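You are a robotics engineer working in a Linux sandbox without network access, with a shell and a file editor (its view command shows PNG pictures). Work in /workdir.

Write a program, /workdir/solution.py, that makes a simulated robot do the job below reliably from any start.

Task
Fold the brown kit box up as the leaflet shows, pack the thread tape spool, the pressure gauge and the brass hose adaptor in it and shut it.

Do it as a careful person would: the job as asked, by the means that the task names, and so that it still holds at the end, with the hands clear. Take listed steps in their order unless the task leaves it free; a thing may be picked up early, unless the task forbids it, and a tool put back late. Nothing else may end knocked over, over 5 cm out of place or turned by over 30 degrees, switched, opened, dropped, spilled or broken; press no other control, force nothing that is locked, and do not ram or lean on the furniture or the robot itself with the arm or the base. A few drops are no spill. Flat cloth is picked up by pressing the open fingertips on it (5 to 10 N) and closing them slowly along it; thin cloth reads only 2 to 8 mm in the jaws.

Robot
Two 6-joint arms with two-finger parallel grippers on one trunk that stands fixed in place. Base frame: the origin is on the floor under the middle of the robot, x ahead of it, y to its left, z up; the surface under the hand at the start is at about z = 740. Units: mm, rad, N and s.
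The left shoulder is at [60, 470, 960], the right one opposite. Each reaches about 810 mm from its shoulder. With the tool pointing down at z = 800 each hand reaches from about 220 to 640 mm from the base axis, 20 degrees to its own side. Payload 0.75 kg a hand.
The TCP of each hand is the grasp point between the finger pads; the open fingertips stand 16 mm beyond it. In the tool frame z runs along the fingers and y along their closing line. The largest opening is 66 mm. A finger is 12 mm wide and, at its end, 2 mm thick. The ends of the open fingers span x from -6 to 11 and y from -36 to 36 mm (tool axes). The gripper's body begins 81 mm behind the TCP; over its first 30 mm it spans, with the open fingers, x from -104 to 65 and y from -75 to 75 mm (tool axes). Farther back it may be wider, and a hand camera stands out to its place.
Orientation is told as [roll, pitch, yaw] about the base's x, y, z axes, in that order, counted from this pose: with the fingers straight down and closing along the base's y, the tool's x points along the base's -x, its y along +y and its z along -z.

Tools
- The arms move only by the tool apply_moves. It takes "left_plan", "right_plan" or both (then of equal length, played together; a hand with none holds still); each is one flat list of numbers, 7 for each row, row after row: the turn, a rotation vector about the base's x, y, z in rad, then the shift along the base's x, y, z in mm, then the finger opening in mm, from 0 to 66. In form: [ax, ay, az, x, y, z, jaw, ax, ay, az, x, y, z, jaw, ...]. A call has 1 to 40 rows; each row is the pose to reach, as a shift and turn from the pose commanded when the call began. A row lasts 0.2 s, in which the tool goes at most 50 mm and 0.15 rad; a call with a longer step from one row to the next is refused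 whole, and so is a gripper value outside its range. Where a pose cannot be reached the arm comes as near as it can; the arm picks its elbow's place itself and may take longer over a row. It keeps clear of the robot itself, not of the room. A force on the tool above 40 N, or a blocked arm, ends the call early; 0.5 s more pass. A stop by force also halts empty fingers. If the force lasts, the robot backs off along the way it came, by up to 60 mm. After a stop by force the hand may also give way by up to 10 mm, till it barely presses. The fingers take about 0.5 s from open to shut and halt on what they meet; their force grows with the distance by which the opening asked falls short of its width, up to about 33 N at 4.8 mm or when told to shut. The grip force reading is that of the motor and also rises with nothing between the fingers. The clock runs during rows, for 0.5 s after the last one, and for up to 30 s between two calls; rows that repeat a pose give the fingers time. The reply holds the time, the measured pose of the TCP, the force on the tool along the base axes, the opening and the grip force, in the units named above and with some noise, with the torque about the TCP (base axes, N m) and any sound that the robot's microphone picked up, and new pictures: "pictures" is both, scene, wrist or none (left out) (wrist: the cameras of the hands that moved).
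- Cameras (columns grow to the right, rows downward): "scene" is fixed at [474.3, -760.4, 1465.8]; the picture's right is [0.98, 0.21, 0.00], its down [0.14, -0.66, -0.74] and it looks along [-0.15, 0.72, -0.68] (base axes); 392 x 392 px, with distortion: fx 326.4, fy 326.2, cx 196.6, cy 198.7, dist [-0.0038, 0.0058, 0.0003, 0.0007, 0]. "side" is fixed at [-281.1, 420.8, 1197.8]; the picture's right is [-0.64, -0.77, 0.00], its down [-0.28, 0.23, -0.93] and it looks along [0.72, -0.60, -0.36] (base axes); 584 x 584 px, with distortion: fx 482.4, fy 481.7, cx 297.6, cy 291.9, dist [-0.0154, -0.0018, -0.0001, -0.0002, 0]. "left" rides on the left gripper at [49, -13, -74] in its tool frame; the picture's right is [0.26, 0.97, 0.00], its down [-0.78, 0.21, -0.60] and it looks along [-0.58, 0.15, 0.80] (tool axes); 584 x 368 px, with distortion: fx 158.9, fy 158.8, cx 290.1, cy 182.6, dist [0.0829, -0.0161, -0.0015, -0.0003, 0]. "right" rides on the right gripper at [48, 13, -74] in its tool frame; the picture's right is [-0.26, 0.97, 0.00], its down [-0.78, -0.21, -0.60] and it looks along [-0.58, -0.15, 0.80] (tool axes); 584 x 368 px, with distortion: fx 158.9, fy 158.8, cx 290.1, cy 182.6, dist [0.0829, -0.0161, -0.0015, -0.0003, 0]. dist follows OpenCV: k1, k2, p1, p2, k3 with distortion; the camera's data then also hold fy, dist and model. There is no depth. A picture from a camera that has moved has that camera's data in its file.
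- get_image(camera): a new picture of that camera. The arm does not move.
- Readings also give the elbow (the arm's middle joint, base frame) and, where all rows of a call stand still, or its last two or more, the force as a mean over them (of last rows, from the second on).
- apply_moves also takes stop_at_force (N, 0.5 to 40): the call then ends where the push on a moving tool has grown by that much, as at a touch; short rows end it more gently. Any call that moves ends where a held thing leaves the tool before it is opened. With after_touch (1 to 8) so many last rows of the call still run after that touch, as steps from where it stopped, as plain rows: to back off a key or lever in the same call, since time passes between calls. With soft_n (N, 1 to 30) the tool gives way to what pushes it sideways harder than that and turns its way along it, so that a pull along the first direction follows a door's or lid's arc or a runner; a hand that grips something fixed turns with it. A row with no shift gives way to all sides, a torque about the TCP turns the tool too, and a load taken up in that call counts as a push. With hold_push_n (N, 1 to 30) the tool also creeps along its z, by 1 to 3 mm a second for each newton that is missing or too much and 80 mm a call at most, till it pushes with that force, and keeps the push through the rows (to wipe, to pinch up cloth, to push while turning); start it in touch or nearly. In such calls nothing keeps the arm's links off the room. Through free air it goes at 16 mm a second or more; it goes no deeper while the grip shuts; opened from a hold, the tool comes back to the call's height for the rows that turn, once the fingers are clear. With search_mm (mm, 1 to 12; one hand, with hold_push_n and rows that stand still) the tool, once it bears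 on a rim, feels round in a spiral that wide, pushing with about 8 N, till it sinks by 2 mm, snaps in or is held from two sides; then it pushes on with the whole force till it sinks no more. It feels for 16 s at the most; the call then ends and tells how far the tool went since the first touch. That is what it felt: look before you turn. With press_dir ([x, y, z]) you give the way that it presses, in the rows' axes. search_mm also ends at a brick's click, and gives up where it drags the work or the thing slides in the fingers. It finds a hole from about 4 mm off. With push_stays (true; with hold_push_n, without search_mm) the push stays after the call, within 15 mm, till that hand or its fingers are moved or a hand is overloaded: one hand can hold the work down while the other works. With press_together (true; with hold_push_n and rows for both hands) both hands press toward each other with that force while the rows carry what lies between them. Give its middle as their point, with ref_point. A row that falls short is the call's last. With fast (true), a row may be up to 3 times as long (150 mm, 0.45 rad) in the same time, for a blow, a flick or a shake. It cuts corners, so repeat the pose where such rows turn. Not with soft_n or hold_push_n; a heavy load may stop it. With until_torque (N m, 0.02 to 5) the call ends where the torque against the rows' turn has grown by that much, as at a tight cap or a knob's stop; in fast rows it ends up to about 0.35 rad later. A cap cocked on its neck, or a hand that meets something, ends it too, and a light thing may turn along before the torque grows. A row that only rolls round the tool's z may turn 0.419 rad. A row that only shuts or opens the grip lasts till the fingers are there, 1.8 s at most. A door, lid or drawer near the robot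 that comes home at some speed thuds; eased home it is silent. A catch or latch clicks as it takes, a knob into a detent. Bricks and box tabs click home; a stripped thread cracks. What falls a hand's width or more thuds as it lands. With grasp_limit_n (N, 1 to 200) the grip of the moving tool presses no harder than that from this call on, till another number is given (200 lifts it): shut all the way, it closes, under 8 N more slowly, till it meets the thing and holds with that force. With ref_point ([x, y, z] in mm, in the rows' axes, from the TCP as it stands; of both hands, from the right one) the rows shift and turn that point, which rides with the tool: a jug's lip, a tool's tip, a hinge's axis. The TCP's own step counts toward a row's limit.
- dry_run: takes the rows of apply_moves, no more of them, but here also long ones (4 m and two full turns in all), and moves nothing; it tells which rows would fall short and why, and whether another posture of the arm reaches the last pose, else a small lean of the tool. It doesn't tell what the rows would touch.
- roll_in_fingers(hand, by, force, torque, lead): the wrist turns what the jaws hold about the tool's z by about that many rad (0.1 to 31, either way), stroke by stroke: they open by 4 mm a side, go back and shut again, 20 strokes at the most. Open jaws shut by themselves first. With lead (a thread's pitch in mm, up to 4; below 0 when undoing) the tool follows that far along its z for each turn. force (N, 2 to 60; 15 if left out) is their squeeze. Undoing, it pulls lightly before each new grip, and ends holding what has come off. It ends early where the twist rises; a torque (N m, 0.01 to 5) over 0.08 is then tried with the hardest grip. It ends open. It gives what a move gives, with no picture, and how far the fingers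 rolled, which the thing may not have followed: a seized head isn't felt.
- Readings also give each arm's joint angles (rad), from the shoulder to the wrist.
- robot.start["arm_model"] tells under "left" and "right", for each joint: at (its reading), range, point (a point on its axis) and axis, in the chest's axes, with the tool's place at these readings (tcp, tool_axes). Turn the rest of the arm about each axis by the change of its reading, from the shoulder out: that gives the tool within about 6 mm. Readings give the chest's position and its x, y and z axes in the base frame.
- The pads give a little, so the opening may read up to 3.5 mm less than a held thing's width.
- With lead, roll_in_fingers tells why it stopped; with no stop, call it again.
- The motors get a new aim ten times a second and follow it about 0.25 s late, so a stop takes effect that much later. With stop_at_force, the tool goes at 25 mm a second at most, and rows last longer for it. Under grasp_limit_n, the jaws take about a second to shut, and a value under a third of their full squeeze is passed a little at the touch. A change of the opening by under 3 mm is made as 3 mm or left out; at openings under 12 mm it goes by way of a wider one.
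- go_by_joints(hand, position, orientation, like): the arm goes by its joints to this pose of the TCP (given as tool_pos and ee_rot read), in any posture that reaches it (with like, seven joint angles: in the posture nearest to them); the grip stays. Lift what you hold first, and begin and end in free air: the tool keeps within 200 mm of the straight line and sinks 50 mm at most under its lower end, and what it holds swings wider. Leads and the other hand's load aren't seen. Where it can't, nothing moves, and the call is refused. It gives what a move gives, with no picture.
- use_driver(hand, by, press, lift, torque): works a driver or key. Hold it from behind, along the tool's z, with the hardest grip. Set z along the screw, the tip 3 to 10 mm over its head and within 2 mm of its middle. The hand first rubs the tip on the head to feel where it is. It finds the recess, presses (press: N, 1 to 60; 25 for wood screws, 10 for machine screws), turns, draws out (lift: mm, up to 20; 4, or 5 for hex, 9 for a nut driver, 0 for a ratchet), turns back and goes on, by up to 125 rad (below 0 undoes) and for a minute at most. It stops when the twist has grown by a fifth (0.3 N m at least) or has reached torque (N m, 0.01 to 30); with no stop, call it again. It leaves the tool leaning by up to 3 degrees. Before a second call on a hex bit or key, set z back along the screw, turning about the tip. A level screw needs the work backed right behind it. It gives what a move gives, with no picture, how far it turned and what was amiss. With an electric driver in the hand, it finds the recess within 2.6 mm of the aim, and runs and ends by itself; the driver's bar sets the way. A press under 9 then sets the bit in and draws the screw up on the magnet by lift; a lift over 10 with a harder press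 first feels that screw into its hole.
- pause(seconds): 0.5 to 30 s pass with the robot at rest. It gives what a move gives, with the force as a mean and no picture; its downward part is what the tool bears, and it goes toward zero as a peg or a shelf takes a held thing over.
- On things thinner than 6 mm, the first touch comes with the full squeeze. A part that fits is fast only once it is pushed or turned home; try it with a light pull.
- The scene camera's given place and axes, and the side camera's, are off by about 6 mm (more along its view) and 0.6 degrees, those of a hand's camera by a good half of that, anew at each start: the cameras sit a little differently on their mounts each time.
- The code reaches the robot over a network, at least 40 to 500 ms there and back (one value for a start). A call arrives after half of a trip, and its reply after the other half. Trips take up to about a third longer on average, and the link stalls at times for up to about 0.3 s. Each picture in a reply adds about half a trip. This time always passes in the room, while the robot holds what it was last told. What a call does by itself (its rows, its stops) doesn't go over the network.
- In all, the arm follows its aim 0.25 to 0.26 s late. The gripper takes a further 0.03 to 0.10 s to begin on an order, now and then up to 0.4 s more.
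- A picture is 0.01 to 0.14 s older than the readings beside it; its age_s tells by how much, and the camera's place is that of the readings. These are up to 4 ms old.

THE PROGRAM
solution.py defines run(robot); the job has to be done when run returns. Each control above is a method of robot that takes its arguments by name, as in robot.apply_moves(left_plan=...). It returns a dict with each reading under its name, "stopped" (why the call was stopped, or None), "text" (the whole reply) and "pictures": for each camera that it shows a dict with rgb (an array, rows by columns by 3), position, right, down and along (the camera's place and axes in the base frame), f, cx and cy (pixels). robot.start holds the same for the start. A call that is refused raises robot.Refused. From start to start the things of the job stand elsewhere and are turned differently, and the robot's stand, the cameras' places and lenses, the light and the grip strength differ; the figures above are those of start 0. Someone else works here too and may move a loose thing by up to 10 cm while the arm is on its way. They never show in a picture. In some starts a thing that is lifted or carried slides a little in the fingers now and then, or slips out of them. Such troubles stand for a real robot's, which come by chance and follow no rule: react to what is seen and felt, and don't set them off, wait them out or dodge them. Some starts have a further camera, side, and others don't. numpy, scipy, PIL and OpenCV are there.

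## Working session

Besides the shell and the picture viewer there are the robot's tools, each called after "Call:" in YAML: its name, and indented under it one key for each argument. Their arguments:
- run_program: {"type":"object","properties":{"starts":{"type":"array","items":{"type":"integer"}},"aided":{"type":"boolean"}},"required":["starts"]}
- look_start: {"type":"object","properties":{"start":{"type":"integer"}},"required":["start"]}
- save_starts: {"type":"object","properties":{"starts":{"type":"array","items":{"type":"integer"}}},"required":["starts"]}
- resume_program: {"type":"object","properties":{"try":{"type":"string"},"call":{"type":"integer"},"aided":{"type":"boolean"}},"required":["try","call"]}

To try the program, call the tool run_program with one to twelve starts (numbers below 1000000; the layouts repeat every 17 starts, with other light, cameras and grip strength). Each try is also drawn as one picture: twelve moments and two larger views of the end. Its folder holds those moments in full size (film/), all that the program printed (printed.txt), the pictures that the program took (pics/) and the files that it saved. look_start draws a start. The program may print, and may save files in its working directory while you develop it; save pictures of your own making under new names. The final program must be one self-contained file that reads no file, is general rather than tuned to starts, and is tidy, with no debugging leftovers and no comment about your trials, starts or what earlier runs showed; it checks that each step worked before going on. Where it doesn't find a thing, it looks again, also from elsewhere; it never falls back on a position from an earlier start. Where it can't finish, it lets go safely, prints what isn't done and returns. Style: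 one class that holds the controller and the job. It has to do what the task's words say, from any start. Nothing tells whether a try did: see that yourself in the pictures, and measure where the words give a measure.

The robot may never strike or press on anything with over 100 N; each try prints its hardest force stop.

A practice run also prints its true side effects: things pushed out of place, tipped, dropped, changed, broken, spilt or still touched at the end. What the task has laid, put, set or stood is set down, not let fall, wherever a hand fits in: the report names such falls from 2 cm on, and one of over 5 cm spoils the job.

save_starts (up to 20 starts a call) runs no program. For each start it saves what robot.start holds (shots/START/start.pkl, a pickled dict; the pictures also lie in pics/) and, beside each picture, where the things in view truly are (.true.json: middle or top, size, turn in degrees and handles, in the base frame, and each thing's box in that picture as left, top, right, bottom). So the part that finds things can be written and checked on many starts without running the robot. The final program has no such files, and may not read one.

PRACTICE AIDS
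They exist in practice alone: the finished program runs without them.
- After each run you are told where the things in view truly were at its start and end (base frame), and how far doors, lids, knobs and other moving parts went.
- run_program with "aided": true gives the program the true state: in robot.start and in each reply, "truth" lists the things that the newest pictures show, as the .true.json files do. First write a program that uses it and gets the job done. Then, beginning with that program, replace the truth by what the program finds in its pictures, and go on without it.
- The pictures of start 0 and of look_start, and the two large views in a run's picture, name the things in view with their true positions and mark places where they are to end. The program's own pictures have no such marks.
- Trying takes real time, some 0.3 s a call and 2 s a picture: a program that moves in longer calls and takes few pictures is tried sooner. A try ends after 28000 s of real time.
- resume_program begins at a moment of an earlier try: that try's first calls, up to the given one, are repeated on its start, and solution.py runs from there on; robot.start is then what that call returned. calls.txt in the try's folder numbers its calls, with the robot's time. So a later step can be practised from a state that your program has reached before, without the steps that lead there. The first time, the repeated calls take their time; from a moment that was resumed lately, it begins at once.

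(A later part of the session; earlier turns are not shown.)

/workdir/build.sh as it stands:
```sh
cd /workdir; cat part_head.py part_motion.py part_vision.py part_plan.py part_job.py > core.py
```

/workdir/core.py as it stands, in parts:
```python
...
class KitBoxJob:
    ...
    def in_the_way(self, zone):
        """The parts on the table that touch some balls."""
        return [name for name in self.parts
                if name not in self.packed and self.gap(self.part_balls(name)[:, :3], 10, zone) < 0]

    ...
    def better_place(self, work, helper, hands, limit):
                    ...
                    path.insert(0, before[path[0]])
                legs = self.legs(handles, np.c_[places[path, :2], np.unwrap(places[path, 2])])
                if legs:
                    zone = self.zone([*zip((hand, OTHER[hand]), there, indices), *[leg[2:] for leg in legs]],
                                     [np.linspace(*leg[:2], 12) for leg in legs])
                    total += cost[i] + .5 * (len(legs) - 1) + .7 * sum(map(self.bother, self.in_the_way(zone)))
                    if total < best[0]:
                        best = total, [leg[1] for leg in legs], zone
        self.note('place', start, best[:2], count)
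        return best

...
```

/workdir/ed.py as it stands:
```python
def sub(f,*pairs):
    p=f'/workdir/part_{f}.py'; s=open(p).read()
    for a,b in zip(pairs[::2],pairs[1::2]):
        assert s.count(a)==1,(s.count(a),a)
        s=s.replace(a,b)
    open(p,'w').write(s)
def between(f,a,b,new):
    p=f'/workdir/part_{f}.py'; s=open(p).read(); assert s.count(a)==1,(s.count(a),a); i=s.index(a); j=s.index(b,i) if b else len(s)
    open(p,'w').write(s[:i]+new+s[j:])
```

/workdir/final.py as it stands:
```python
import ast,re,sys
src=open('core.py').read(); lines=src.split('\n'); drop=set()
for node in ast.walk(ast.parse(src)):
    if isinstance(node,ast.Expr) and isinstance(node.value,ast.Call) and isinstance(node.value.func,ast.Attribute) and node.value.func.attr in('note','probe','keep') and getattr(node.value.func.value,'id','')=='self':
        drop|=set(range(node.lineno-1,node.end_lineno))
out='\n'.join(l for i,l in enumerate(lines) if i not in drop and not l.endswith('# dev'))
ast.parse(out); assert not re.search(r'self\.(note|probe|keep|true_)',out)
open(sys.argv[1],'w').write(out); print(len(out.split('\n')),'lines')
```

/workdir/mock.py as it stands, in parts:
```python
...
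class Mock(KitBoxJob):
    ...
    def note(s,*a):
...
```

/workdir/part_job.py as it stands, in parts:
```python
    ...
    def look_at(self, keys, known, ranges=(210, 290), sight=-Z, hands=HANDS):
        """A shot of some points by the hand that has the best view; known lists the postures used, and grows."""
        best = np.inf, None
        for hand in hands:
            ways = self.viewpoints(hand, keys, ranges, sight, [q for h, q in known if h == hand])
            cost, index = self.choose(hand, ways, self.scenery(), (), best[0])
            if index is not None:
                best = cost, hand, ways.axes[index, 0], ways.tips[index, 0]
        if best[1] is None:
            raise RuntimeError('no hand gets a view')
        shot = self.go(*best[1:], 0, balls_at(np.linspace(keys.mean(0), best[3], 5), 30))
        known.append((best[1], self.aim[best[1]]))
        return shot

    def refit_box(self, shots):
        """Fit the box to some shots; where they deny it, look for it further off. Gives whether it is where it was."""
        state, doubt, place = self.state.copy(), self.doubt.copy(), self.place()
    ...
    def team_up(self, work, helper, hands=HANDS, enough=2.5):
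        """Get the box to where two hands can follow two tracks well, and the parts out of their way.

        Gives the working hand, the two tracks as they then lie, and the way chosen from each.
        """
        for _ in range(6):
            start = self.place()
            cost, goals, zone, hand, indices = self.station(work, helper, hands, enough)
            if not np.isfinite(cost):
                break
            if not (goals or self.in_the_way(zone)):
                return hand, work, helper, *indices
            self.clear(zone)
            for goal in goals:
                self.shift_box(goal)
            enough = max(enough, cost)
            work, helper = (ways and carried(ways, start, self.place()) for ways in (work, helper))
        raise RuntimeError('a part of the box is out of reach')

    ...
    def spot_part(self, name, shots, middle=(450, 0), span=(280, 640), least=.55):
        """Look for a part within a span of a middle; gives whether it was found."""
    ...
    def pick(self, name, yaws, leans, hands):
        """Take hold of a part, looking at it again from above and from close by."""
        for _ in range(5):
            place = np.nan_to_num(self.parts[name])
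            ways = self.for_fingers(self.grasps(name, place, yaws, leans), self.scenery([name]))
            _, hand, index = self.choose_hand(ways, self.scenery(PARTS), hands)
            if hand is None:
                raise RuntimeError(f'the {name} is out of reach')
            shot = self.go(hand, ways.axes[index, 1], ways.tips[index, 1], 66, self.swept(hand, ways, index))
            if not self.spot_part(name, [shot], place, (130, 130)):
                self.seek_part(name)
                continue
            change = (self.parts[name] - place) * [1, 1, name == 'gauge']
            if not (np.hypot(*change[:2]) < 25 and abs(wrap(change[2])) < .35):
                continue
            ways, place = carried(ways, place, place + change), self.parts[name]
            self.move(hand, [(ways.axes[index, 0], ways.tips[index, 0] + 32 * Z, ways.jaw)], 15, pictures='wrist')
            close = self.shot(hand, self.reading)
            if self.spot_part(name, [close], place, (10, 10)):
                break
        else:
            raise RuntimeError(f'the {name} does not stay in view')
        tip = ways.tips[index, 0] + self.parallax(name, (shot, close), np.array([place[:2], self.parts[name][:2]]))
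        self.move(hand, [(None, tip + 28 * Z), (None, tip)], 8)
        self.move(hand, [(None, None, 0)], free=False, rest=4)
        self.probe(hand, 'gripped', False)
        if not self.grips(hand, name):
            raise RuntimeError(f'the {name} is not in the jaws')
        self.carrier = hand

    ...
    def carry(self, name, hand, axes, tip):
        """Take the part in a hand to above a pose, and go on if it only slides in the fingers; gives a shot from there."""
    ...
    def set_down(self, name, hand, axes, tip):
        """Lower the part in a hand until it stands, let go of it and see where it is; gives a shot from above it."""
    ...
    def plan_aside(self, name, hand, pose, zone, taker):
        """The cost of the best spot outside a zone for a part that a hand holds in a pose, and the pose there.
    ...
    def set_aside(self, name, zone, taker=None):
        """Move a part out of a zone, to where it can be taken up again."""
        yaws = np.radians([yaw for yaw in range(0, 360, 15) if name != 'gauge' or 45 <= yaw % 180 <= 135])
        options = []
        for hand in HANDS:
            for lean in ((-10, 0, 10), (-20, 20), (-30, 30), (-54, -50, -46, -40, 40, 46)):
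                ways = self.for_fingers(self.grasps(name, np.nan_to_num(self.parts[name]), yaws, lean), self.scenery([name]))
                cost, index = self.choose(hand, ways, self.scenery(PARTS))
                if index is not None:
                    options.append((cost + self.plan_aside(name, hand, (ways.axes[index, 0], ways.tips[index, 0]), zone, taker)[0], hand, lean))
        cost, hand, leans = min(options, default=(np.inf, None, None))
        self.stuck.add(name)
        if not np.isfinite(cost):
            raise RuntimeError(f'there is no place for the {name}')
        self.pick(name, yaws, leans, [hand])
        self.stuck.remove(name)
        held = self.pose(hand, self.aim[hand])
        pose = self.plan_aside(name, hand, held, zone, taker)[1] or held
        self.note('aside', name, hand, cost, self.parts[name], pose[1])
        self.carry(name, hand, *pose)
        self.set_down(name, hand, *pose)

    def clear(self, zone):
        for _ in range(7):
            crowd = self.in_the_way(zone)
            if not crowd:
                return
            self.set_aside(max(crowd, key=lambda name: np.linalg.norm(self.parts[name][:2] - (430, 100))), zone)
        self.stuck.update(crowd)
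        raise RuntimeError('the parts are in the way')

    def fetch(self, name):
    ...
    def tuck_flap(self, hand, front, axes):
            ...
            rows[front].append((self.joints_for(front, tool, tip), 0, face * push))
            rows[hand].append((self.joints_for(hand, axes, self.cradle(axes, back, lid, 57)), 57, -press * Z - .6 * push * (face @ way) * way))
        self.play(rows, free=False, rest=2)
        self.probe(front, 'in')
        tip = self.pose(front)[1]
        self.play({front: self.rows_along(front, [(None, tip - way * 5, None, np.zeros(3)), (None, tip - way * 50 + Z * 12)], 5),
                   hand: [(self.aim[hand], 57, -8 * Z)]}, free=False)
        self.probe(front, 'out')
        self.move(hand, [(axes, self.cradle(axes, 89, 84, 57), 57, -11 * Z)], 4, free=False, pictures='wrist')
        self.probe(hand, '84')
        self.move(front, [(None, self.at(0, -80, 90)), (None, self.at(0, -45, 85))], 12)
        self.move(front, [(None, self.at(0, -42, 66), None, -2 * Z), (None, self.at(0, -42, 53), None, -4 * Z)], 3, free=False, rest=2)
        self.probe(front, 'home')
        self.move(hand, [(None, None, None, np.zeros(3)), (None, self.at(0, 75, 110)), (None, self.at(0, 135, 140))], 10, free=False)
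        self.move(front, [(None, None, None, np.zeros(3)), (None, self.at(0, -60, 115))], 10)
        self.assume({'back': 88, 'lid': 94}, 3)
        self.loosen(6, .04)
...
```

```bash
cd /workdir && python3 - <<'E'
from ed import *
sub('job',
'''        """Move a part out of a zone, to where it can be taken up again."""
''','''        """Move a part out of a zone, to where it can be taken up again; gives whether there was a better spot for it."""
''',
'''                if index is not None:
                    options.append((cost + self.plan_aside(name, hand, (ways.axes[index, 0], ways.tips[index, 0]), zone, taker)[0], hand, lean))
        cost, hand, leans = min(options, default=(np.inf, None, None))
        self.stuck.add(name)
        if not np.isfinite(cost):
            raise RuntimeError(f'there is no place for the {name}')
        self.pick(name, yaws, leans, [hand])
''','''                if index is not None:
                    extra, pose = self.plan_aside(name, hand, (ways.axes[index, 0], ways.tips[index, 0]), zone, taker)
                    if pose and np.linalg.norm(pose[1] - ways.tips[index, 0]) > 30:
                        options.append((cost + extra, hand, lean))
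        self.stuck.add(name)
        if not options:
            return False
        _, hand, leans = min(options)
        self.pick(name, yaws, leans, [hand])
''',
'''        self.note('aside', name, hand, cost, self.parts[name], pose[1])
        self.carry(name, hand, *pose)
        self.set_down(name, hand, *pose)

    def clear(self, zone):
        for _ in range(7):
            crowd = self.in_the_way(zone)
            if not crowd:
                return
            self.set_aside(max(crowd, key=lambda name: np.linalg.norm(self.parts[name][:2] - (430, 100))), zone)
        self.stuck.update(crowd)
        raise RuntimeError('the parts are in the way')
''','''        self.note('aside', name, hand, self.parts[name], pose[1])
        self.carry(name, hand, *pose)
        self.set_down(name, hand, *pose)
        return True

    def clear(self, zone):
        """Move the parts out of a zone; gives whether that could be done."""
        for _ in range(7):
            crowd = self.in_the_way(zone)
            if not crowd:
                return True
            if not self.set_aside(max(crowd, key=lambda name: np.linalg.norm(self.parts[name][:2] - (430, 100))), zone):
                return False
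        self.stuck.update(crowd)
        return False
''',
'''            self.clear(zone)
            for goal in goals:
''','''            if not self.clear(zone):
                continue
            for goal in goals:
''',
'''            if self.spot_part(name, [close], place, (10, 10)):
                break
''','''            if self.spot_part(name, [close], place, (10, 10), .55 - .12 * attempt):
                break
''',
'''        """Take hold of a part, looking at it again from above and from close by."""
        for _ in range(5):
''','''        """Take hold of a part, looking at it again from above and from close by, where the hand may shade it."""
        for attempt in range(5):
''',
)
sub('plan','''        self.note('place', start, best[:2], count)
''','''        self.note('place', start, best[:2])
''')
E
sh build.sh; python3 final.py solution.py; python3 -m pyflakes solution.py 2>&1 | head; cat part_vision.py
```

```text
2290 lines
python3.13: No module named pyflakes
    # ---- the box as a model ---------------------------------------------------------------

    def box(self, state=None):
        """Axes and origin of the box frame."""
        x, y, yaw = (self.state if state is None else state)[SLOT['box']]
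        return about(2, yaw), np.array([x, y, TABLE + HALF])

    def place(self):
        return self.state[SLOT['box']].copy()

    def folds(self, state=None):
        return dict(zip(HINGES, (self.state if state is None else state)[SLOT['folds']]))

    def expect(self, name, angle, spread):
        """Set what a crease is believed to stand at."""
        i = SLOT['folds'].start + HINGES.index(name)
        self.state[i] = angle
        self.doubt[i, :] = self.doubt[:, i] = 0
        self.doubt[i, i] = spread ** 2

    def assume(self, folds, spread):
        for name, angle in folds.items():
            self.expect(name, angle, spread)

    def loosen(self, shift, swing):
        """The box has been touched and may have slid."""
        self.doubt[SLOT['box'], SLOT['box']] += np.diag([shift, shift, swing]) ** 2

    def frames(self, folds=None, state=None):
        """For each panel: how its flat coordinates map to the room, and its crease (point, axis)."""
        folds = {**self.folds(state), **(folds or {})}
        out = {'base': (*self.box(state), np.zeros(3), np.zeros(3))}
        for name in HINGES:
            parent, point, way, _ = PANELS[name]
            axes, origin = out[parent][:2]
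            point, axis = np.array([*point, 0.0]), np.array([way[1], -way[0], 0.0])
            fold = turn(axis * np.radians(folds[name]))
            out[name] = (axes @ fold, origin + axes @ (point - fold @ point), origin + axes @ point, axes @ axis)
        return out

    @staticmethod
    def rim(frames, pitch=3.5):
        """Points along the panels' outlines, with outward and face normals and the panel's number."""
        points, outward, faces, owner = [], [], [], []
        for i, name in enumerate(NAMES):
            axes, origin = frames[name][:2]
            corners = np.array([(*c, 0) for c in PANELS[name][3]], float)
            for a, b in zip(corners, np.roll(corners, -1, 0)):
                length = np.linalg.norm(b - a)
                count = max(1, int((length - 3) / pitch))
                along = 2 + (length - 4) * (np.arange(count) + .5) / count
                points.append((a + along[:, None] * (b - a) / length) @ axes.T + origin)
                outward.append(np.tile(axes @ np.cross(b - a, Z) / length, (count, 1)))
                faces.append(np.tile(axes[:, 2], (count, 1)))
                owner.append(np.full(count, i))
        return tuple(np.concatenate(v) for v in (points, outward, faces, owner))

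    @staticmethod
    def hits(frames, eye, points):
        """Per panel, at what share of the way from the eye to each point the ray meets it."""
        out = np.full((len(NAMES), len(points)), np.inf)
        for i, name in enumerate(NAMES):
            axes, origin = frames[name][:2]
            start, ray = (eye - origin) @ axes, (points - eye) @ axes
            share = -start[2] / np.where(abs(ray[:, 2]) < 1e-9, 1e-9, ray[:, 2])
            spot = start[:2] + ray[:, :2] * share[:, None]
            corners = np.array(PANELS[name][3], float)
            normals = (np.roll(corners, -1, 0) - corners)[:, ::-1] * [1, -1]
            inside = (spot @ normals.T < (corners * normals).sum(1)).all(1) & (share > 0)
            out[i, inside] = share[inside]
        return out

    # ---- seeing ---------------------------------------------------------------------------

    def shot(self, camera, reply=None):
        """A picture, with the joints that it was taken at."""
        reply = reply or self.robot.get_image(camera=camera)
        picture = dict(reply['pictures'][camera], camera=camera)
        red, green, blue = np.moveaxis(picture['rgb'].astype(np.float32), -1, 0)
        mat = (green > red * 1.2) & (green > blue) & (green > 50)
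        if mat.mean() > (.3 if camera in self.balance else .01):
            self.balance[camera] = MAT / np.median(picture['rgb'][mat], 0)
        picture['image'] = balanced(picture['rgb'], self.balance.get(camera, np.ones(3)))
        u, _, v = np.linalg.svd(np.array([picture['right'], picture['down'], picture['along']]).T)
        picture['axes'], picture['eye'] = u @ v, np.array(picture['position'], float)
        picture['q'] = {h: self.joints(h) for h in HANDS}
        picture['jaws'] = {h: self.reading[h + '_opening'] for h in HANDS}
        return picture

    def view(self, shot, state=None):
        """The shot with its camera's place as now estimated."""
        state, camera = self.state if state is None else state, shot['camera']
        if camera in HANDS:
            axes, tip = self.pose(camera, shot['q'][camera], state)
            return dict(shot, axes=axes @ self.mount[camera][0], eye=tip + axes @ self.mount[camera][1])
        error = state[SLOT[camera]]
        return dict(shot, axes=turn(error[3:]) @ shot['axes'], eye=shot['eye'] + error[:3])

    def calibrate_mounts(self):
        """Find where each hand camera sits from the outline of its own fingers."""
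        shots = {h: [self.shot(h, self.robot.start)] for h in HANDS}
        for jaw in (40, 15):
            self.play({h: [(self.aim[h], jaw, self.load[h])] for h in HANDS}, rest=3, free=False, pictures='wrist')
            for hand in HANDS:
                shots[hand].append(self.shot(hand, self.reading))
        for hand in HANDS:
            axes, tcp = self.read_pose(hand)
            told = axes.T @ shots[hand][-1]['axes'], (shots[hand][-1]['eye'] - tcp) @ axes - TIP
            self.mount[hand] = self.fit_mount(shots[hand], *told)

    def fit_mount(self, shots, axes, eye):
        def moved(shot, x):
            return dict(shot, axes=turn(x[:3]) @ axes, eye=eye + x[3:])

        def misses(x):
            return np.concatenate([((project(moved(s, x), p) - m) * n).sum(1) for s, p, m, n in found])

        x, steps = np.zeros(6), np.diag([1e-4] * 3 + [1e-2] * 3)
        prior = np.diag([.004] * 3 + [3.5] * 3) ** 2
        for reach in (22, 14, 8, 4, 2):
            found = [(s, *self.finger_edges(moved(s, x), reach)) for s in shots]
            for _ in range(4):
                miss = misses(x)
                J = np.array([(misses(x + step) - miss) / step.sum() for step in steps]).T
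                sigma = max(.4, reach / 5)
                weight = 1 / (sigma ** 2 + miss ** 2) / 3
                x = x - np.linalg.solve(J.T @ (J * weight[:, None]) + np.linalg.inv(prior),
                                        J.T @ (weight * miss) + np.linalg.solve(prior, x))
        return turn(x[:3]) @ axes, eye + x[3:]

    @staticmethod
    def finger_edges(view, reach):
        a, b, a_up, b_up = np.array([[9.2, .5, 16.2], [-.6, .1, 15.2], [15, 14.5, -14], [-11.3, 3, -14]]) - TIP
        lines = [(p, q, t) for p, q, ts in ((a, b, np.linspace(.2, .8, 6)), (a, a_up, np.linspace(.08, 1, 14)),
                                            (b, b_up, np.linspace(.08, 1, 14))) for t in ts]
        pad, flip = Y * view['jaws'][view['camera']] / 2, np.array([1, -1, 1])
        points, along, middle = (np.r_[v, v * flip] for v in (
            np.array([p + (q - p) * t + pad for p, q, t in lines]), np.array([unit(q - p) for p, q, _ in lines]),
            np.tile((a + b + a_up + b_up) / 4 + pad, (len(lines), 1))))
        pixels = project(view, points)
        normal = unit((project(view, points + along) - pixels)[:, ::-1] * [-1, 1])
        normal *= np.sign(((pixels - project(view, middle)) * normal).sum(1))[:, None]
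        offsets = np.arange(-reach - 1.5, reach + 1.51, .5)
        grey = sample(view['rgb'].mean(2).astype(np.float32), pixels[:, None] + normal[:, None] * offsets[:, None])
        slope = (grey[:, 4:] - grey[:, :-4])[:, 1:-1]
        score = slope * (grey[:, :-6] < 65)
        best = np.clip(score.argmax(1), 1, score.shape[1] - 2)
        good = score[np.arange(len(best)), best] > 20
        found = pixels + normal * (offsets[3:-3][best] + peak(slope, best) / 2)[:, None]
        return points[good], found[good], normal[good]

    def outline(self, view, frames, pitch=3.5):
        """The model's edges that a view shows: points, the way out across them, their panel, and if no card lies behind."""
        points, outward, faces, owner = self.rim(frames, pitch)
        sight = view['eye'] - points
        points = points + faces * (np.sign((sight * faces).sum(1)) * HALF * ((sight * outward).sum(1) < 0))[:, None]
        along = np.cross(outward, faces)
        across = unit(np.cross(along, sight))
        across *= np.sign((across * outward).sum(1))[:, None]
        beyond = np.min([self.hits(frames, view['eye'], points + across * d) for d in (2.5, 5)], 0)
        clear = np.array([abs((points - frames[name][1]) @ frames[name][0][:, 2]) > 6 for name in NAMES])
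        keep = (np.isinf(beyond) | (beyond > 1) & clear).all(0)
        pixels = project(view, points)
        normal = unit((project(view, points + along) - pixels)[:, ::-1] * [-1, 1])
        normal *= np.sign(((project(view, points + across) - pixels) * normal).sum(1))[:, None]
        return tuple(v[keep] for v in (points, across, pixels, normal, owner, np.isinf(beyond).all(0)))

    def card_edges(self, view, frames, reach):
        """Model points on the box's silhouette and where the picture shows card meeting the mat near them."""
        points, _, pixels, normal, owner, free = self.outline(view, frames)
        offsets = np.arange(-reach - 3, reach + 3.01, .5)
        strip = sample(view['image'], pixels[:, None] + normal[:, None] * offsets[:, None])
        stuff, signal = colours(strip), strip[..., 0] - .6 * strip[..., 1]
        slope = signal[:, 4:-8] - signal[:, 8:-4]
        score = slope * (stuff['card'][:, :-12] & stuff['mat'][:, 12:])
        best = np.clip(score.argmax(1), 1, score.shape[1] - 2)
        good = free & (score[np.arange(len(best)), best] > 10)
        found = pixels + normal * (offsets[6:-6][best] + peak(slope, best) / 2)[:, None]
        return points[good], found[good], normal[good], owner[good]

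    def evidence(self, shots, folds=None, names=NAMES, width=3.0):
        """How many points along some panels' edges the shots bear out, and how many they contradict."""
        frames, votes = self.frames(folds), []
        for view in map(self.view, shots):
            _, _, pixels, normal, owner, free = self.outline(view, frames, 5)
            own = np.isin(owner, [NAMES.index(name) for name in names])
            for offset in (width * .6, width):
                sides = sample(view['image'], pixels[:, None] + normal[:, None] * [[-offset], [offset]])
                card, mat = (colours(sides)[k].T for k in ('card', 'mat'))
                contrast = abs(np.diff(np.log(sides.sum(2) + 20))[:, 0])
                votes.append(np.select([mat[0], ~card[0], mat[1], ~card[1], free],
                                       [-1, 0, 1, 0, -1], np.clip(contrast * 6 - .5, -.5, 1)) * own / 2)
        votes = np.concatenate(votes)
        return votes[votes > 0].sum(), -votes[votes < 0].sum()

    def edge_equations(self, shot, state, frames, reach):
        """The misses of the model's edges in a shot (pixels) and how they change with the state."""
        view = self.view(shot, state)
        points, found, normal, owner = self.card_edges(view, frames, reach)
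        pixels = project(view, points)
        pull = np.stack([((project(view, points + e * .01) - pixels) * normal).sum(1) * 100 for e in (X, Y, Z)], 1)
        J = np.zeros((len(points), len(state)))
        for key in (shot['camera'], shot['camera'] + ' here'):
            for i in range(len(state))[SLOT.get(key, slice(0))]:
                nudged = self.view(shot, state + np.eye(len(state))[i] * 1e-4)
                swing, shift = turn_of(nudged['axes'] @ view['axes'].T), nudged['eye'] - view['eye']
                J[:, i] = -(pull * (shift + np.cross(swing, points - view['eye']))).sum(1) * 1e4
        J[:, SLOT['box']] = np.c_[pull[:, :2], np.cross(points - frames['base'][1], pull)[:, 2]]
        for i, name in enumerate(NAMES):
            own = owner == i
            while name != 'base':
                point, axis = frames[name][2:]
                J[own, SLOT['folds'].start + HINGES.index(name)] = np.radians(
                    np.cross(points[own] - point, pull[own]) @ axis)
                name = PANELS[name][0]
        return ((pixels - found) * normal).sum(1), J

    def fit(self, shots, reaches=(14, 8, 4, 2.5, 2)):
        """Update the whole estimate from shots of one moment; gives the number of edge points that agree."""
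        for shot in shots:
            hand = shot['camera']
            if hand in HANDS:
                q, here = shot['q'][hand], SLOT[hand + ' here']
                keep = np.exp(-np.linalg.norm((q - self.looked_from.get(hand, q)) * [2, 2, 2, 1, 1, 1]) / 1.2)
                self.state[here] *= keep
                self.doubt[here, :] *= keep
                self.doubt[:, here] *= keep
                self.doubt[here, here] += np.diag(SPREAD[here] ** 2 * (1.02 - keep ** 2))
                self.looked_from[hand] = q
        prior, state = np.linalg.inv(self.doubt), self.state.copy()
        for reach in reaches:
            frames = self.frames(state=state)
            miss, J = (np.concatenate(v) for v in zip(*[
                self.edge_equations(s, state, frames, reach if s['camera'] in HANDS else max(2, reach / 2.5))
                for s in shots]))
            change = np.zeros(len(state))
            for _ in range(5):
                weight = 1 / (max(.4, reach / 5) ** 2 + (miss + J @ change) ** 2) / 6
                total = J.T @ (J * weight[:, None]) + prior
                change = -np.linalg.solve(total, J.T @ (weight * miss) + prior @ (state - self.state))
            state += change
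        agree = int((abs(miss + J @ change) < 1).sum())
        if agree >= 30:
            self.state, self.doubt = state, np.linalg.inv(total)
        return agree

    def measure(self, shots, name, angles, along=()):
        """Take a crease to stand at the angle that the edges of its panel, and of some along with it, bear out best.

        Gives False, and changes nothing, where the shots leave the angle open.
        """
        def score(angle):
            return np.subtract(*self.evidence(shots, {name: angle}, (name, *along)))

        scores = np.array([score(a) - abs(a - self.folds()[name]) / 30 for a in angles])
        best = angles[scores.argmax()]
        margin = scores.max() - scores[abs(angles - best) > 13].max(initial=0)
        self.note('measure', name, best, scores.max(), margin, self.true_folds().get(name))
        if margin < 2.5:
            return False
        near = best + np.arange(-6, 6.1)
        weights = np.exp([score(a) - scores.max() for a in near])
        self.expect(name, near @ weights / weights.sum(), 2)
        self.fit(shots, (3, 2))
        return True

    @staticmethod
    def layer(view, plus, minus=None):
        """A picture that is 1 on one stuff, -1 on another and 0 elsewhere."""
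        stuff = colours(view['image'])
        return cv2.blur(stuff[plus].astype(np.float32) - stuff.get(minus, 0), (2, 2) if view['camera'] in HANDS else (1, 1))

    def covers(self, shot, states):
        """For each of some states of the creases, by how many pixels the card outweighs the mat within the box's silhouette."""
        view, out = self.view(shot), []
        stuff = colours(view['image'])
        for folds in states:
            points, _, _, owner = self.rim(self.frames(folds), 8)
            pixels, mask = project(view, points), np.zeros(stuff['mat'].shape, np.uint8)
            for i in set(owner[pixels[:, 0] > -999]):
                cv2.fillPoly(mask, [(pixels[(owner == i) & (pixels[:, 0] > -999)] * 8).astype(np.int32)], 1, shift=3)
            out.append(int(stuff['card'][mask > 0].sum()) - int(stuff['mat'][mask > 0].sum()))
        return np.array(out)

    def likeliest(self, shot, states, scores):
        """Add to the scores of some states of the creases what a shot says, and assume the best; gives the new scores.

        Each state counts as it looks best: with the box where it is believed to be, or fitted to the shot.
        """
        covers = self.covers(shot, states)
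        for _ in range(2):
            state, doubt = self.state.copy(), self.doubt.copy()
            self.fit([shot], (10, 5, 2.5))
            covers = np.maximum(covers, self.covers(shot, states))
            self.state, self.doubt = state, doubt
            self.assume(states[(scores + covers).argmax()], 4)
        return scores + covers - (scores + covers)[0]

    def find_box(self, shots, middle, span, step):
        """Search for the box, folded as it is believed to be, by its silhouette; gives its place and how well that agrees."""
        axes, origin = self.box()
        shapes = []
        for view in map(self.view, shots):
            points, across, _, _, _, free = self.outline(view, self.frames(), 16)
            sight = points - view['eye']
            level = unit(across - sight * across[:, 2:] / sight[:, 2:])
            sides = [(points + level * d - origin)[free] @ axes + HALF * Z for d in (-step[0] / 2, step[0] / 2)]
            shapes.append((view, self.layer(view, 'card', 'mat'), *sides))

        def score(places):
            return sum(sign * sample(layer, project(view, placed(points, places))).mean(1) / 2
                       for view, layer, *sides in shapes for sign, points in zip((1, -1), sides))

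        return best_place(score, middle, span, step)

    def believe(self, place):
        """Take the box to be at about a place."""
        self.state[SLOT['box']] = place
        self.doubt[SLOT['box'], :] = self.doubt[:, SLOT['box']] = 0
        self.loosen(8, .05)

    def calibrate(self, shots, place):
        """Estimate the errors of cameras and arms afresh on the blank, taken to lie at about a place.

        Gives how many of its edge points the hands' shots deny for each that they bear out.
        """
        self.state, self.doubt, self.looked_from = np.zeros(len(SPREAD)), np.diag(SPREAD ** 2), {}
        self.believe(place)
        self.fit([shot for shot in shots if shot['camera'] in self.fixed][-len(self.fixed):])
        votes = np.array([1.0, 0])
        for shot in shots:
            if shot['camera'] in HANDS:
                self.fit([shot], (30, 18, 10, 5, 2.5, 2))
                votes += self.evidence([shot])
        self.note('tour', votes, self.place())
        return votes[1] / votes[0]

    def find_leaflet(self, shots):
        """Put the leaflet's board among the obstacles."""
        def board(across, up):
            spots = grid(across, up)
            return np.c_[spots[:, 0] * LEAFLET[0], spots[:, 1] * LEAFLET[2], spots[:, 1] * LEAFLET[1]]

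        face = board(np.linspace(-.94, .94, 10), (.04, .3, .6, .9))
        around = np.r_[board((-1.1, 1.1), (.1, .3, .6, .9)), board(np.linspace(-.9, .9, 10), [0]) - 16 * Y]
        views = [(view, self.layer(view, 'white', 'mat')) for view in map(self.view, shots)]

        def score(places):
            return sum(sign * sample(layer, project(view, placed(points, places))).mean(1)
                       for view, layer in views for sign, points in ((1, face), (-.7, around)))

        place, agreement = best_place(score, [600, 100, -1.2], (250, 400, 1.1), (20, 25, .1))
        if agreement > .4:
            self.obstacles = placed(board(np.linspace(-1, 1, 22), np.linspace(0, 1, 14)), place)

    def find_table(self, shots):
        """The table's edges, as the hull of the patch of mat and card that the box lies on, and the big things on it."""
        xs, ys = np.arange(100, 850, 5.0), np.arange(-650, 750, 5.0)
        cells = grid(xs, ys, [TABLE]).reshape(len(xs), len(ys), 3)
        seen = np.any([np.all([sample(self.layer(view, 'mat'), project(view, cells - depth * Z)) > .6 for depth in (0, SLAB)], 0)
                       for view in map(self.view, shots)], 0)
        seen = cv2.morphologyEx(seen.astype(np.uint8), cv2.MORPH_OPEN, np.ones((3, 3), np.uint8))
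        rim = self.rim(self.frames())[0][:, :2]
        linked = cv2.dilate(seen, np.ones((5, 5), np.uint8))
        cv2.fillConvexPoly(linked, ((rim[ConvexHull(rim).vertices] - cells[0, 0, :2]) / 5)[:, ::-1].astype(np.int32), 1)
        labels = cv2.connectedComponents(linked)[1]
        own = labels == labels[tuple(((self.box()[1] - cells[0, 0])[:2] / 5).astype(int))]
        self.edges = ConvexHull(np.r_[cells[own & (seen > 0), :2], rim]).equations
        hidden = (cv2.morphologyEx(1 - linked, cv2.MORPH_OPEN, np.ones((11, 11), np.uint8)) > 0) & (self.inside_table(cells) > 0)
        self.clutter = cells[::4, ::4][hidden[::4, ::4]]

    def inside_table(self, points):
        """How far inside the table's edges some points lie."""
        return -(points[..., :2] @ self.edges[:, :2].T + self.edges[:, 2]).max(-1)

    def find_part(self, name, shots, middle, span, step):
        """The place (x, y, yaw) near a middle where the shots show a part best, and how well they do (about 0 to 1)."""
        radius, height, _, marks = PARTS[name]
        tests = []
        for view in map(self.view, shots):
            ground = self.layer(view, 'mat') + self.layer(view, 'card')
            sight = unit(np.r_[middle[:2], TABLE] - view['eye'])
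            side, around = unit(np.cross(sight, Z)), ring(1, 0, 16)[:, :2]
            way, flat = around @ [side, np.cross(side, sight)], around @ [side, np.cross(Z, side)]
            edge = flat * radius + Z * height * (flat @ sight > 0)[:, None]
            gap = max(1.5, 1.3 * np.linalg.norm(np.r_[middle[:2], TABLE] - view['eye']) / view['f'])
            tests += [(view, ground, edge + way * gap, .3), (view, ground, edge - way * gap, -.3)]
            tests += [(view, self.layer(view, stuff), ring(r, height), weight) for stuff, r, weight in marks]

        def score(places):
            free = self.gap(places[:, None] * [1, 1, 0], 0, balls_at(self.obstacles * [1, 1, 0], 0)) > radius
            return (sum(weight * sample(layer, project(view, placed(points, places))).mean(1) for view, layer, points, weight in tests)
                    - 9 * ~(free & (self.inside_table(places) > 0)))

        place, agreement = best_place(score, np.r_[middle[:2], 0], (*span, 0), (step, step, 1))
        if name == 'gauge':
            stem, yaws = grid((26, 30, 34), (-2, 2), [height / 2]), np.arange(72) * np.pi / 36
            brass = sum(sample(self.layer(view, 'brass'), project(view, placed(stem, grid(place[:1], place[1:2], yaws)))).sum(1)
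                        for view in map(self.view, shots))
            place[2] = np.angle((brass ** 2) @ np.exp(1j * yaws)) if brass.max() > 2 else np.nan
        return place, agreement
```

```bash
cd /workdir && python3 - <<'E'
from ed import *
sub('job','''(10, 10), .55 - .12 * attempt):''','''(10, 10), .3 if attempt else .55):''')
E
sh build.sh; python3 final.py solution.py
cat > lint.py <<'E'
import ast,re,sys
src=open('solution.py').read(); tree=ast.parse(src)
for f in ast.walk(tree):
    if isinstance(f,ast.FunctionDef):
        st={n.id for n in ast.walk(f) if isinstance(n,ast.Name) and isinstance(n.ctx,ast.Store)}|{a.arg for a in f.args.args}
        ld={n.id for n in ast.walk(f) if isinstance(n,ast.Name) and isinstance(n.ctx,ast.Load)}
        u=st-ld-{'_'}
        if u: print(f.lineno,f.name,u)
        if len(re.findall(r'\b'+f.name+r'\b',src))<2: print('unused def',f.name)
for n in tree.body:
    if isinstance(n,ast.Assign):
        for t in ast.walk(n):
            if isinstance(t,ast.Name) and isinstance(t.ctx,ast.Store) and len(re.findall(r'\b'+t.id+r'\b',src))<2: print('unused const',t.id)
    if isinstance(n,(ast.Import,ast.ImportFrom)):
        for a in n.names:
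            nm=a.asname or a.name
            if len(re.findall(r'\b'+nm+r'\b',src))<2: print('unused import',nm)
for a in set(re.findall(r'self\.(\w+)',src)):
    if len(re.findall(r'\b'+a+r'\b',src))<2: print('attr once',a)
print('max line',max(map(len,src.split('\n'))), sum(len(l)>140 for l in src.split('\n')))
E
python3 lint.py; grep -n -i "start \|trial\|truth\|debug\|open(" solution.py | head -30; grep -n "pictures='wrist'" solution.py | wc -l
```

```text
2290 lines
unused def __init__
max line 144 4
265:    return ways._replace(axes=swing @ ways.axes, tips=apply(swing, ways.tips - start * [1, 1, 0]) + goal * [1, 1, 0],
499:        i = SLOT['folds'].start + HINGES.index(name)
696:                J[own, SLOT['folds'].start + HINGES.index(name)] = np.radians(
1092:        start = self.place()
1406:        skin, start = self.finger_skin(axes), self.box()
1430:            start = self.place()
1452:        start = self.place()
1610:        start = np.r_[self.parts[name][:2], 0]
1795:        outside = start + way * 7 - Z * HALF - end
1802:            stops, radius = [], (start - self.frames()[hinge][2]) @ way
1844:        tips = [start + way * 10, start + way * 35 + 45 * Z] + [p for p, _, _ in self.arc(name, inset, (20, 90, 120, fold.most))]
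1855:        self.approach(hand, axes, start + way * 14 + Z * (self.spot(name, fold.edge)[0][2] - TABLE + 30) - end, PUSH_JAW)
2141:        start = [self.folds()[name] for name in ('back', 'lid', 'flap')]
10
```

```bash
cd /workdir && python3 - <<'E'
from ed import *
sub('job','''57, -11 * Z)], 4, free=False, pictures='wrist')''','''57, -11 * Z)], 4, free=False)''')
E
sh build.sh; python3 final.py solution.py; python3 -c "import solution"; cp solution.py sol_074.py
```

```text
2290 lines
```

Call:
run_program:
  starts: [56,57,58,59,60,61,62,63,64,65,66]

```text
start 56: the program ran to its end; ended at 1375 s after 394 calls; force stops 0; side effects: none; picture: runs/074_start56/film.png
truly, at the start (base frame, mm): brown kit box middle [440.0, 10.0, 741.0], turned 168.0 degrees; thread tape spool middle [435.0, -365.0, 749.0], turned 98.0 degrees; brown kit box inside top [440.0, 9.0, 743.0], turned 168.0 degrees; pressure gauge middle [541.0, -220.0, 750.0], turned -115.0 degrees; brass hose adaptor middle [296.0, -342.0, 751.0], turned 134.0 degrees; brown kit box right back ear middle [316.0, -57.0, 741.0], turned to 0.0 degrees (shut 90.0, open 0.0); brown kit box right side middle [335.0, 33.0, 741.0], turned to -0.0 degrees (shut 90.0, open 0.0); brown kit box right lid wing middle [308.0, -147.0, 741.0], turned to 0.0 degrees (shut 90.0, open 0.0); brown kit box back wall middle [420.0, -80.0, 741.0], turned to -0.0 degrees (shut 90.0, open 0.0); brown kit box right front ear middle [355.0, 123.0, 741.0], turned to -0.0 degrees (shut 90.0, open 0.0); brown kit box lid middle [402.0, -165.0, 741.0], turned to -0.0 degrees (shut 90.0, open 0.0); brown kit box front wall middle [460.0, 100.0, 741.0], turned to -0.0 degrees (shut 90.0, open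 0.0); brown kit box wall top middle [466.0, 129.0, 741.0], turned to -0.0 degrees (shut 90.0, open 0.0); brown kit box lid flap middle [384.0, -245.0, 741.0], turned to 0.0 degrees (shut 90.0, open 0.0); brown kit box left back ear middle [525.0, -102.0, 741.0], turned to 0.0 degrees (shut 90.0, open 0.0); brown kit box inner wall middle [472.0, 157.0, 741.0], turned to -0.0 degrees (shut 90.0, open 0.0)
truly, at the end (base frame, mm): brown kit box middle [325.0, -33.0, 741.0], turned -9.0 degrees; brass hose adaptor middle [338.0, 1.0, 754.0], turned 174.0 degrees; brown kit box wall top middle [315.0, -96.0, 793.0], turned to 81.4 degrees (shut 90.0, open 0.0); brown kit box front wall middle [315.0, -99.0, 767.0], turned to 89.5 degrees (shut 90.0, open 0.0); brown kit box inner wall middle [316.0, -92.0, 768.0], turned to 97.7 degrees (shut 90.0, open 0.0); brown kit box lid flap middle [317.0, -88.0, 766.0], turned to 85.1 degrees (shut 90.0, open 0.0); brown kit box lid middle [326.0, -26.0, 790.0], turned to 94.6 degrees (shut 90.0, open 0.0); brown kit box left back ear middle [283.0, 38.0, 767.0], turned to 89.5 degrees (shut 90.0, open 0.0); brown kit box right side middle [406.0, -46.0, 767.0], turned to 90.6 degrees (shut 90.0, open 0.0); brown kit box back wall middle [336.0, 34.0, 767.0], turned to 87.7 degrees (shut 90.0, open 0.0); brown kit box left lid wing middle [253.0, -17.0, 771.0], turned to 98.9 degrees (shut 90.0, open 0.0); brown kit box left side middle [245.0, -20.0, 767.0], turned to 90.7 degrees (shut 90.0, open 0.0); brown kit box right back ear middle [387.0, 22.0, 767.0], turned to 89.5 degrees (shut 90.0, open 0.0)
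truly, parts that move: brown kit box right back ear turns from 90 (shut) to 0 (open) degrees: 0 at the start, -71.2 to 146.9 on the way, 89.5 at the end; brown kit box right side turns from 90 (shut) to 0 (open) degrees: -0 at the start, -0 to 158.6 on the way, 90.6 at the end; brown kit box right lid wing turns from 90 (shut) to 0 (open) degrees: 0 at the start, 0 to 163.1 on the way, 97 at the end; brown kit box back wall turns from 90 (shut) to 0 (open) degrees: -0 at the start, -5.7 to 90.5 on the way, 87.7 at the end; brown kit box right front ear turns from 90 (shut) to 0 (open) degrees: -0 at the start, -71.3 to 148.6 on the way, 89.6 at the end; brown kit box lid turns from 90 (shut) to 0 (open) degrees: -0 at the start, -0.3 to 94.6 on the way, 94.6 at the end; brown kit box front wall turns from 90 (shut) to 0 (open) degrees: -0 at the start, -3 to 90.5 on the way, 89.5 at the end; brown kit box wall top turns from 90 (shut) to 0 (open) degrees: -0 at the start, -0 to 98.4 on the way, 81.4 at the end
The box is folded, packed and shut.

start 57: the program ran to its end; ended at 1144 s after 365 calls; force stops 0; side effects: none; picture: runs/074_start57/film.png
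truly, at the start (base frame, mm): brown kit box middle [317.0, 131.0, 741.0], turned 38.0 degrees; thread tape spool middle [591.0, -179.0, 749.0], turned -64.0 degrees; brown kit box inside top [316.0, 132.0, 743.0], turned 38.0 degrees; pressure gauge middle [616.0, 59.0, 750.0], turned -53.0 degrees; brass hose adaptor middle [503.0, -49.0, 751.0], turned -75.0 degrees; brown kit box left front ear middle [289.0, -8.0, 741.0], turned to -0.0 degrees (shut 90.0, open 0.0); brown kit box inner wall middle [408.0, 12.0, 741.0], turned to -0.0 degrees (shut 90.0, open 0.0); brown kit box wall top middle [391.0, 35.0, 741.0], turned to -0.0 degrees (shut 90.0, open 0.0); brown kit box front wall middle [373.0, 58.0, 741.0], turned to -0.0 degrees (shut 90.0, open 0.0); brown kit box left side middle [232.0, 65.0, 741.0], turned to -0.0 degrees (shut 90.0, open 0.0); brown kit box left back ear middle [176.0, 138.0, 741.0], turned to 0.0 degrees (shut 90.0, open 0.0); brown kit box back wall middle [261.0, 204.0, 741.0], turned to -0.0 degrees (shut 90.0, open 0.0); brown kit box right front ear middle [458.0, 123.0, 741.0], turned to -0.0 degrees (shut 90.0, open 0.0); brown kit box right side middle [402.0, 196.0, 741.0], turned to -0.0 degrees (shut 90.0, open 0.0); brown kit box left lid wing middle [130.0, 217.0, 741.0], turned to 0.0 degrees (shut 90.0, open 0.0); brown kit box lid middle [208.0, 273.0, 741.0], turned to -0.0 degrees (shut 90.0, open 0.0)
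truly, at the end (base frame, mm): brown kit box middle [462.0, -58.0, 741.0], turned -8.0 degrees; thread tape spool middle [425.0, -57.0, 752.0], turned -175.0 degrees; leaflet middle [551.0, 476.0, 873.0], turned -38.0 degrees; brown kit box wall top middle [453.0, -121.0, 793.0], turned to 81.3 degrees (shut 90.0, open 0.0); brown kit box front wall middle [452.0, -124.0, 767.0], turned to 89.5 degrees (shut 90.0, open 0.0); brown kit box inner wall middle [453.0, -117.0, 768.0], turned to 97.8 degrees (shut 90.0, open 0.0); brown kit box lid flap middle [454.0, -113.0, 765.0], turned to 84.4 degrees (shut 90.0, open 0.0); brown kit box left side middle [381.0, -47.0, 767.0], turned to 90.5 degrees (shut 90.0, open 0.0); brown kit box left lid wing middle [388.0, -43.0, 770.0], turned to 94.5 degrees (shut 90.0, open 0.0); brown kit box lid middle [463.0, -51.0, 789.0], turned to 95.3 degrees (shut 90.0, open 0.0); brown kit box left back ear middle [419.0, 12.0, 767.0], turned to 89.5 degrees (shut 90.0, open 0.0); brown kit box right lid wing middle [537.0, -64.0, 770.0], turned to 95.0 degrees (shut 90.0, open 0.0); brown kit box right side middle [543.0, -70.0, 767.0], turned to 90.1 degrees (shut 90.0, open 0.0); brown kit box back wall middle [471.0, 9.0, 767.0], turned to 87.7 degrees (shut 90.0, open 0.0)
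truly, parts that move: brown kit box left front ear turns from 90 (shut) to 0 (open) degrees: -0 at the start, -61.8 to 149.6 on the way, 89.6 at the end; brown kit box inner wall turns from 90 (shut) to 0 (open) degrees: -0 at the start, -0.1 to 107.8 on the way, 97.8 at the end; brown kit box wall top turns from 90 (shut) to 0 (open) degrees: -0 at the start, -0 to 98 on the way, 81.3 at the end; brown kit box front wall turns from 90 (shut) to 0 (open) degrees: -0 at the start, -5.4 to 90.5 on the way, 89.5 at the end; brown kit box left side turns from 90 (shut) to 0 (open) degrees: -0 at the start, -0 to 155.7 on the way, 90.5 at the end; brown kit box left back ear turns from 90 (shut) to 0 (open) degrees: 0 at the start, -61.8 to 147.4 on the way, 89.5 at the end; brown kit box back wall turns from 90 (shut) to 0 (open) degrees: -0 at the start, -5.1 to 90.5 on the way, 87.7 at the end; brown kit box right front ear turns from 90 (shut) to 0 (open) degrees: -0 at the start, -72.5 to 149.1 on the way, 89.6 at the end
The box is folded, packed and shut.

start 58: the program ran to its end; ended at 1072 s after 356 calls; force stops 0; side effects: none; picture: runs/074_start58/film.png
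truly, at the start (base frame, mm): brown kit box middle [473.0, 56.0, 741.0], turned 154.0 degrees; thread tape spool middle [403.0, -351.0, 749.0], turned -36.0 degrees; brown kit box inside top [472.0, 54.0, 743.0], turned 154.0 degrees; pressure gauge middle [422.0, -438.0, 750.0], turned -57.0 degrees; brass hose adaptor middle [276.0, -251.0, 751.0], turned 147.0 degrees; brown kit box right back ear middle [337.0, 20.0, 741.0], turned to 0.0 degrees (shut 90.0, open 0.0); brown kit box right side middle [377.0, 102.0, 741.0], turned to -0.0 degrees (shut 90.0, open 0.0); brown kit box back wall middle [433.0, -27.0, 741.0], turned to -0.0 degrees (shut 90.0, open 0.0); brown kit box right lid wing middle [307.0, -66.0, 741.0], turned to 0.0 degrees (shut 90.0, open 0.0); brown kit box lid middle [395.0, -106.0, 741.0], turned to -0.0 degrees (shut 90.0, open 0.0); brown kit box right front ear middle [417.0, 186.0, 741.0], turned to -0.0 degrees (shut 90.0, open 0.0); brown kit box lid flap middle [359.0, -180.0, 741.0], turned to 0.0 degrees (shut 90.0, open 0.0); brown kit box left back ear middle [529.0, -74.0, 741.0], turned to 0.0 degrees (shut 90.0, open 0.0); brown kit box front wall middle [513.0, 139.0, 741.0], turned to -0.0 degrees (shut 90.0, open 0.0); brown kit box left lid wing middle [480.0, -150.0, 741.0], turned to 0.0 degrees (shut 90.0, open 0.0); brown kit box left side middle [569.0, 9.0, 741.0], turned to -0.0 degrees (shut 90.0, open 0.0)
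truly, at the end (base frame, mm): brown kit box middle [408.0, -75.0, 741.0], turned 4.0 degrees; thread tape spool middle [368.0, -83.0, 752.0], turned 103.0 degrees; brown kit box inside top [407.0, -74.0, 743.0], turned 4.0 degrees; brass hose adaptor middle [413.0, -41.0, 754.0], turned -175.0 degrees; brown kit box wall top middle [412.0, -139.0, 793.0], turned to 81.0 degrees (shut 90.0, open 0.0); brown kit box left front ear middle [360.0, -142.0, 767.0], turned to 89.6 degrees (shut 90.0, open 0.0); brown kit box front wall middle [412.0, -142.0, 767.0], turned to 89.5 degrees (shut 90.0, open 0.0); brown kit box inner wall middle [411.0, -135.0, 768.0], turned to 98.2 degrees (shut 90.0, open 0.0); brown kit box lid flap middle [411.0, -131.0, 765.0], turned to 84.3 degrees (shut 90.0, open 0.0); brown kit box left side middle [326.0, -81.0, 767.0], turned to 90.2 degrees (shut 90.0, open 0.0); brown kit box left lid wing middle [333.0, -75.0, 770.0], turned to 98.6 degrees (shut 90.0, open 0.0); brown kit box lid middle [407.0, -68.0, 789.0], turned to 95.3 degrees (shut 90.0, open 0.0); brown kit box right side middle [489.0, -70.0, 767.0], turned to 90.2 degrees (shut 90.0, open 0.0); brown kit box left back ear middle [351.0, -16.0, 767.0], turned to 89.5 degrees (shut 90.0, open 0.0); brown kit box back wall middle [403.0, -8.0, 767.0], turned to 87.7 degrees (shut 90.0, open 0.0)
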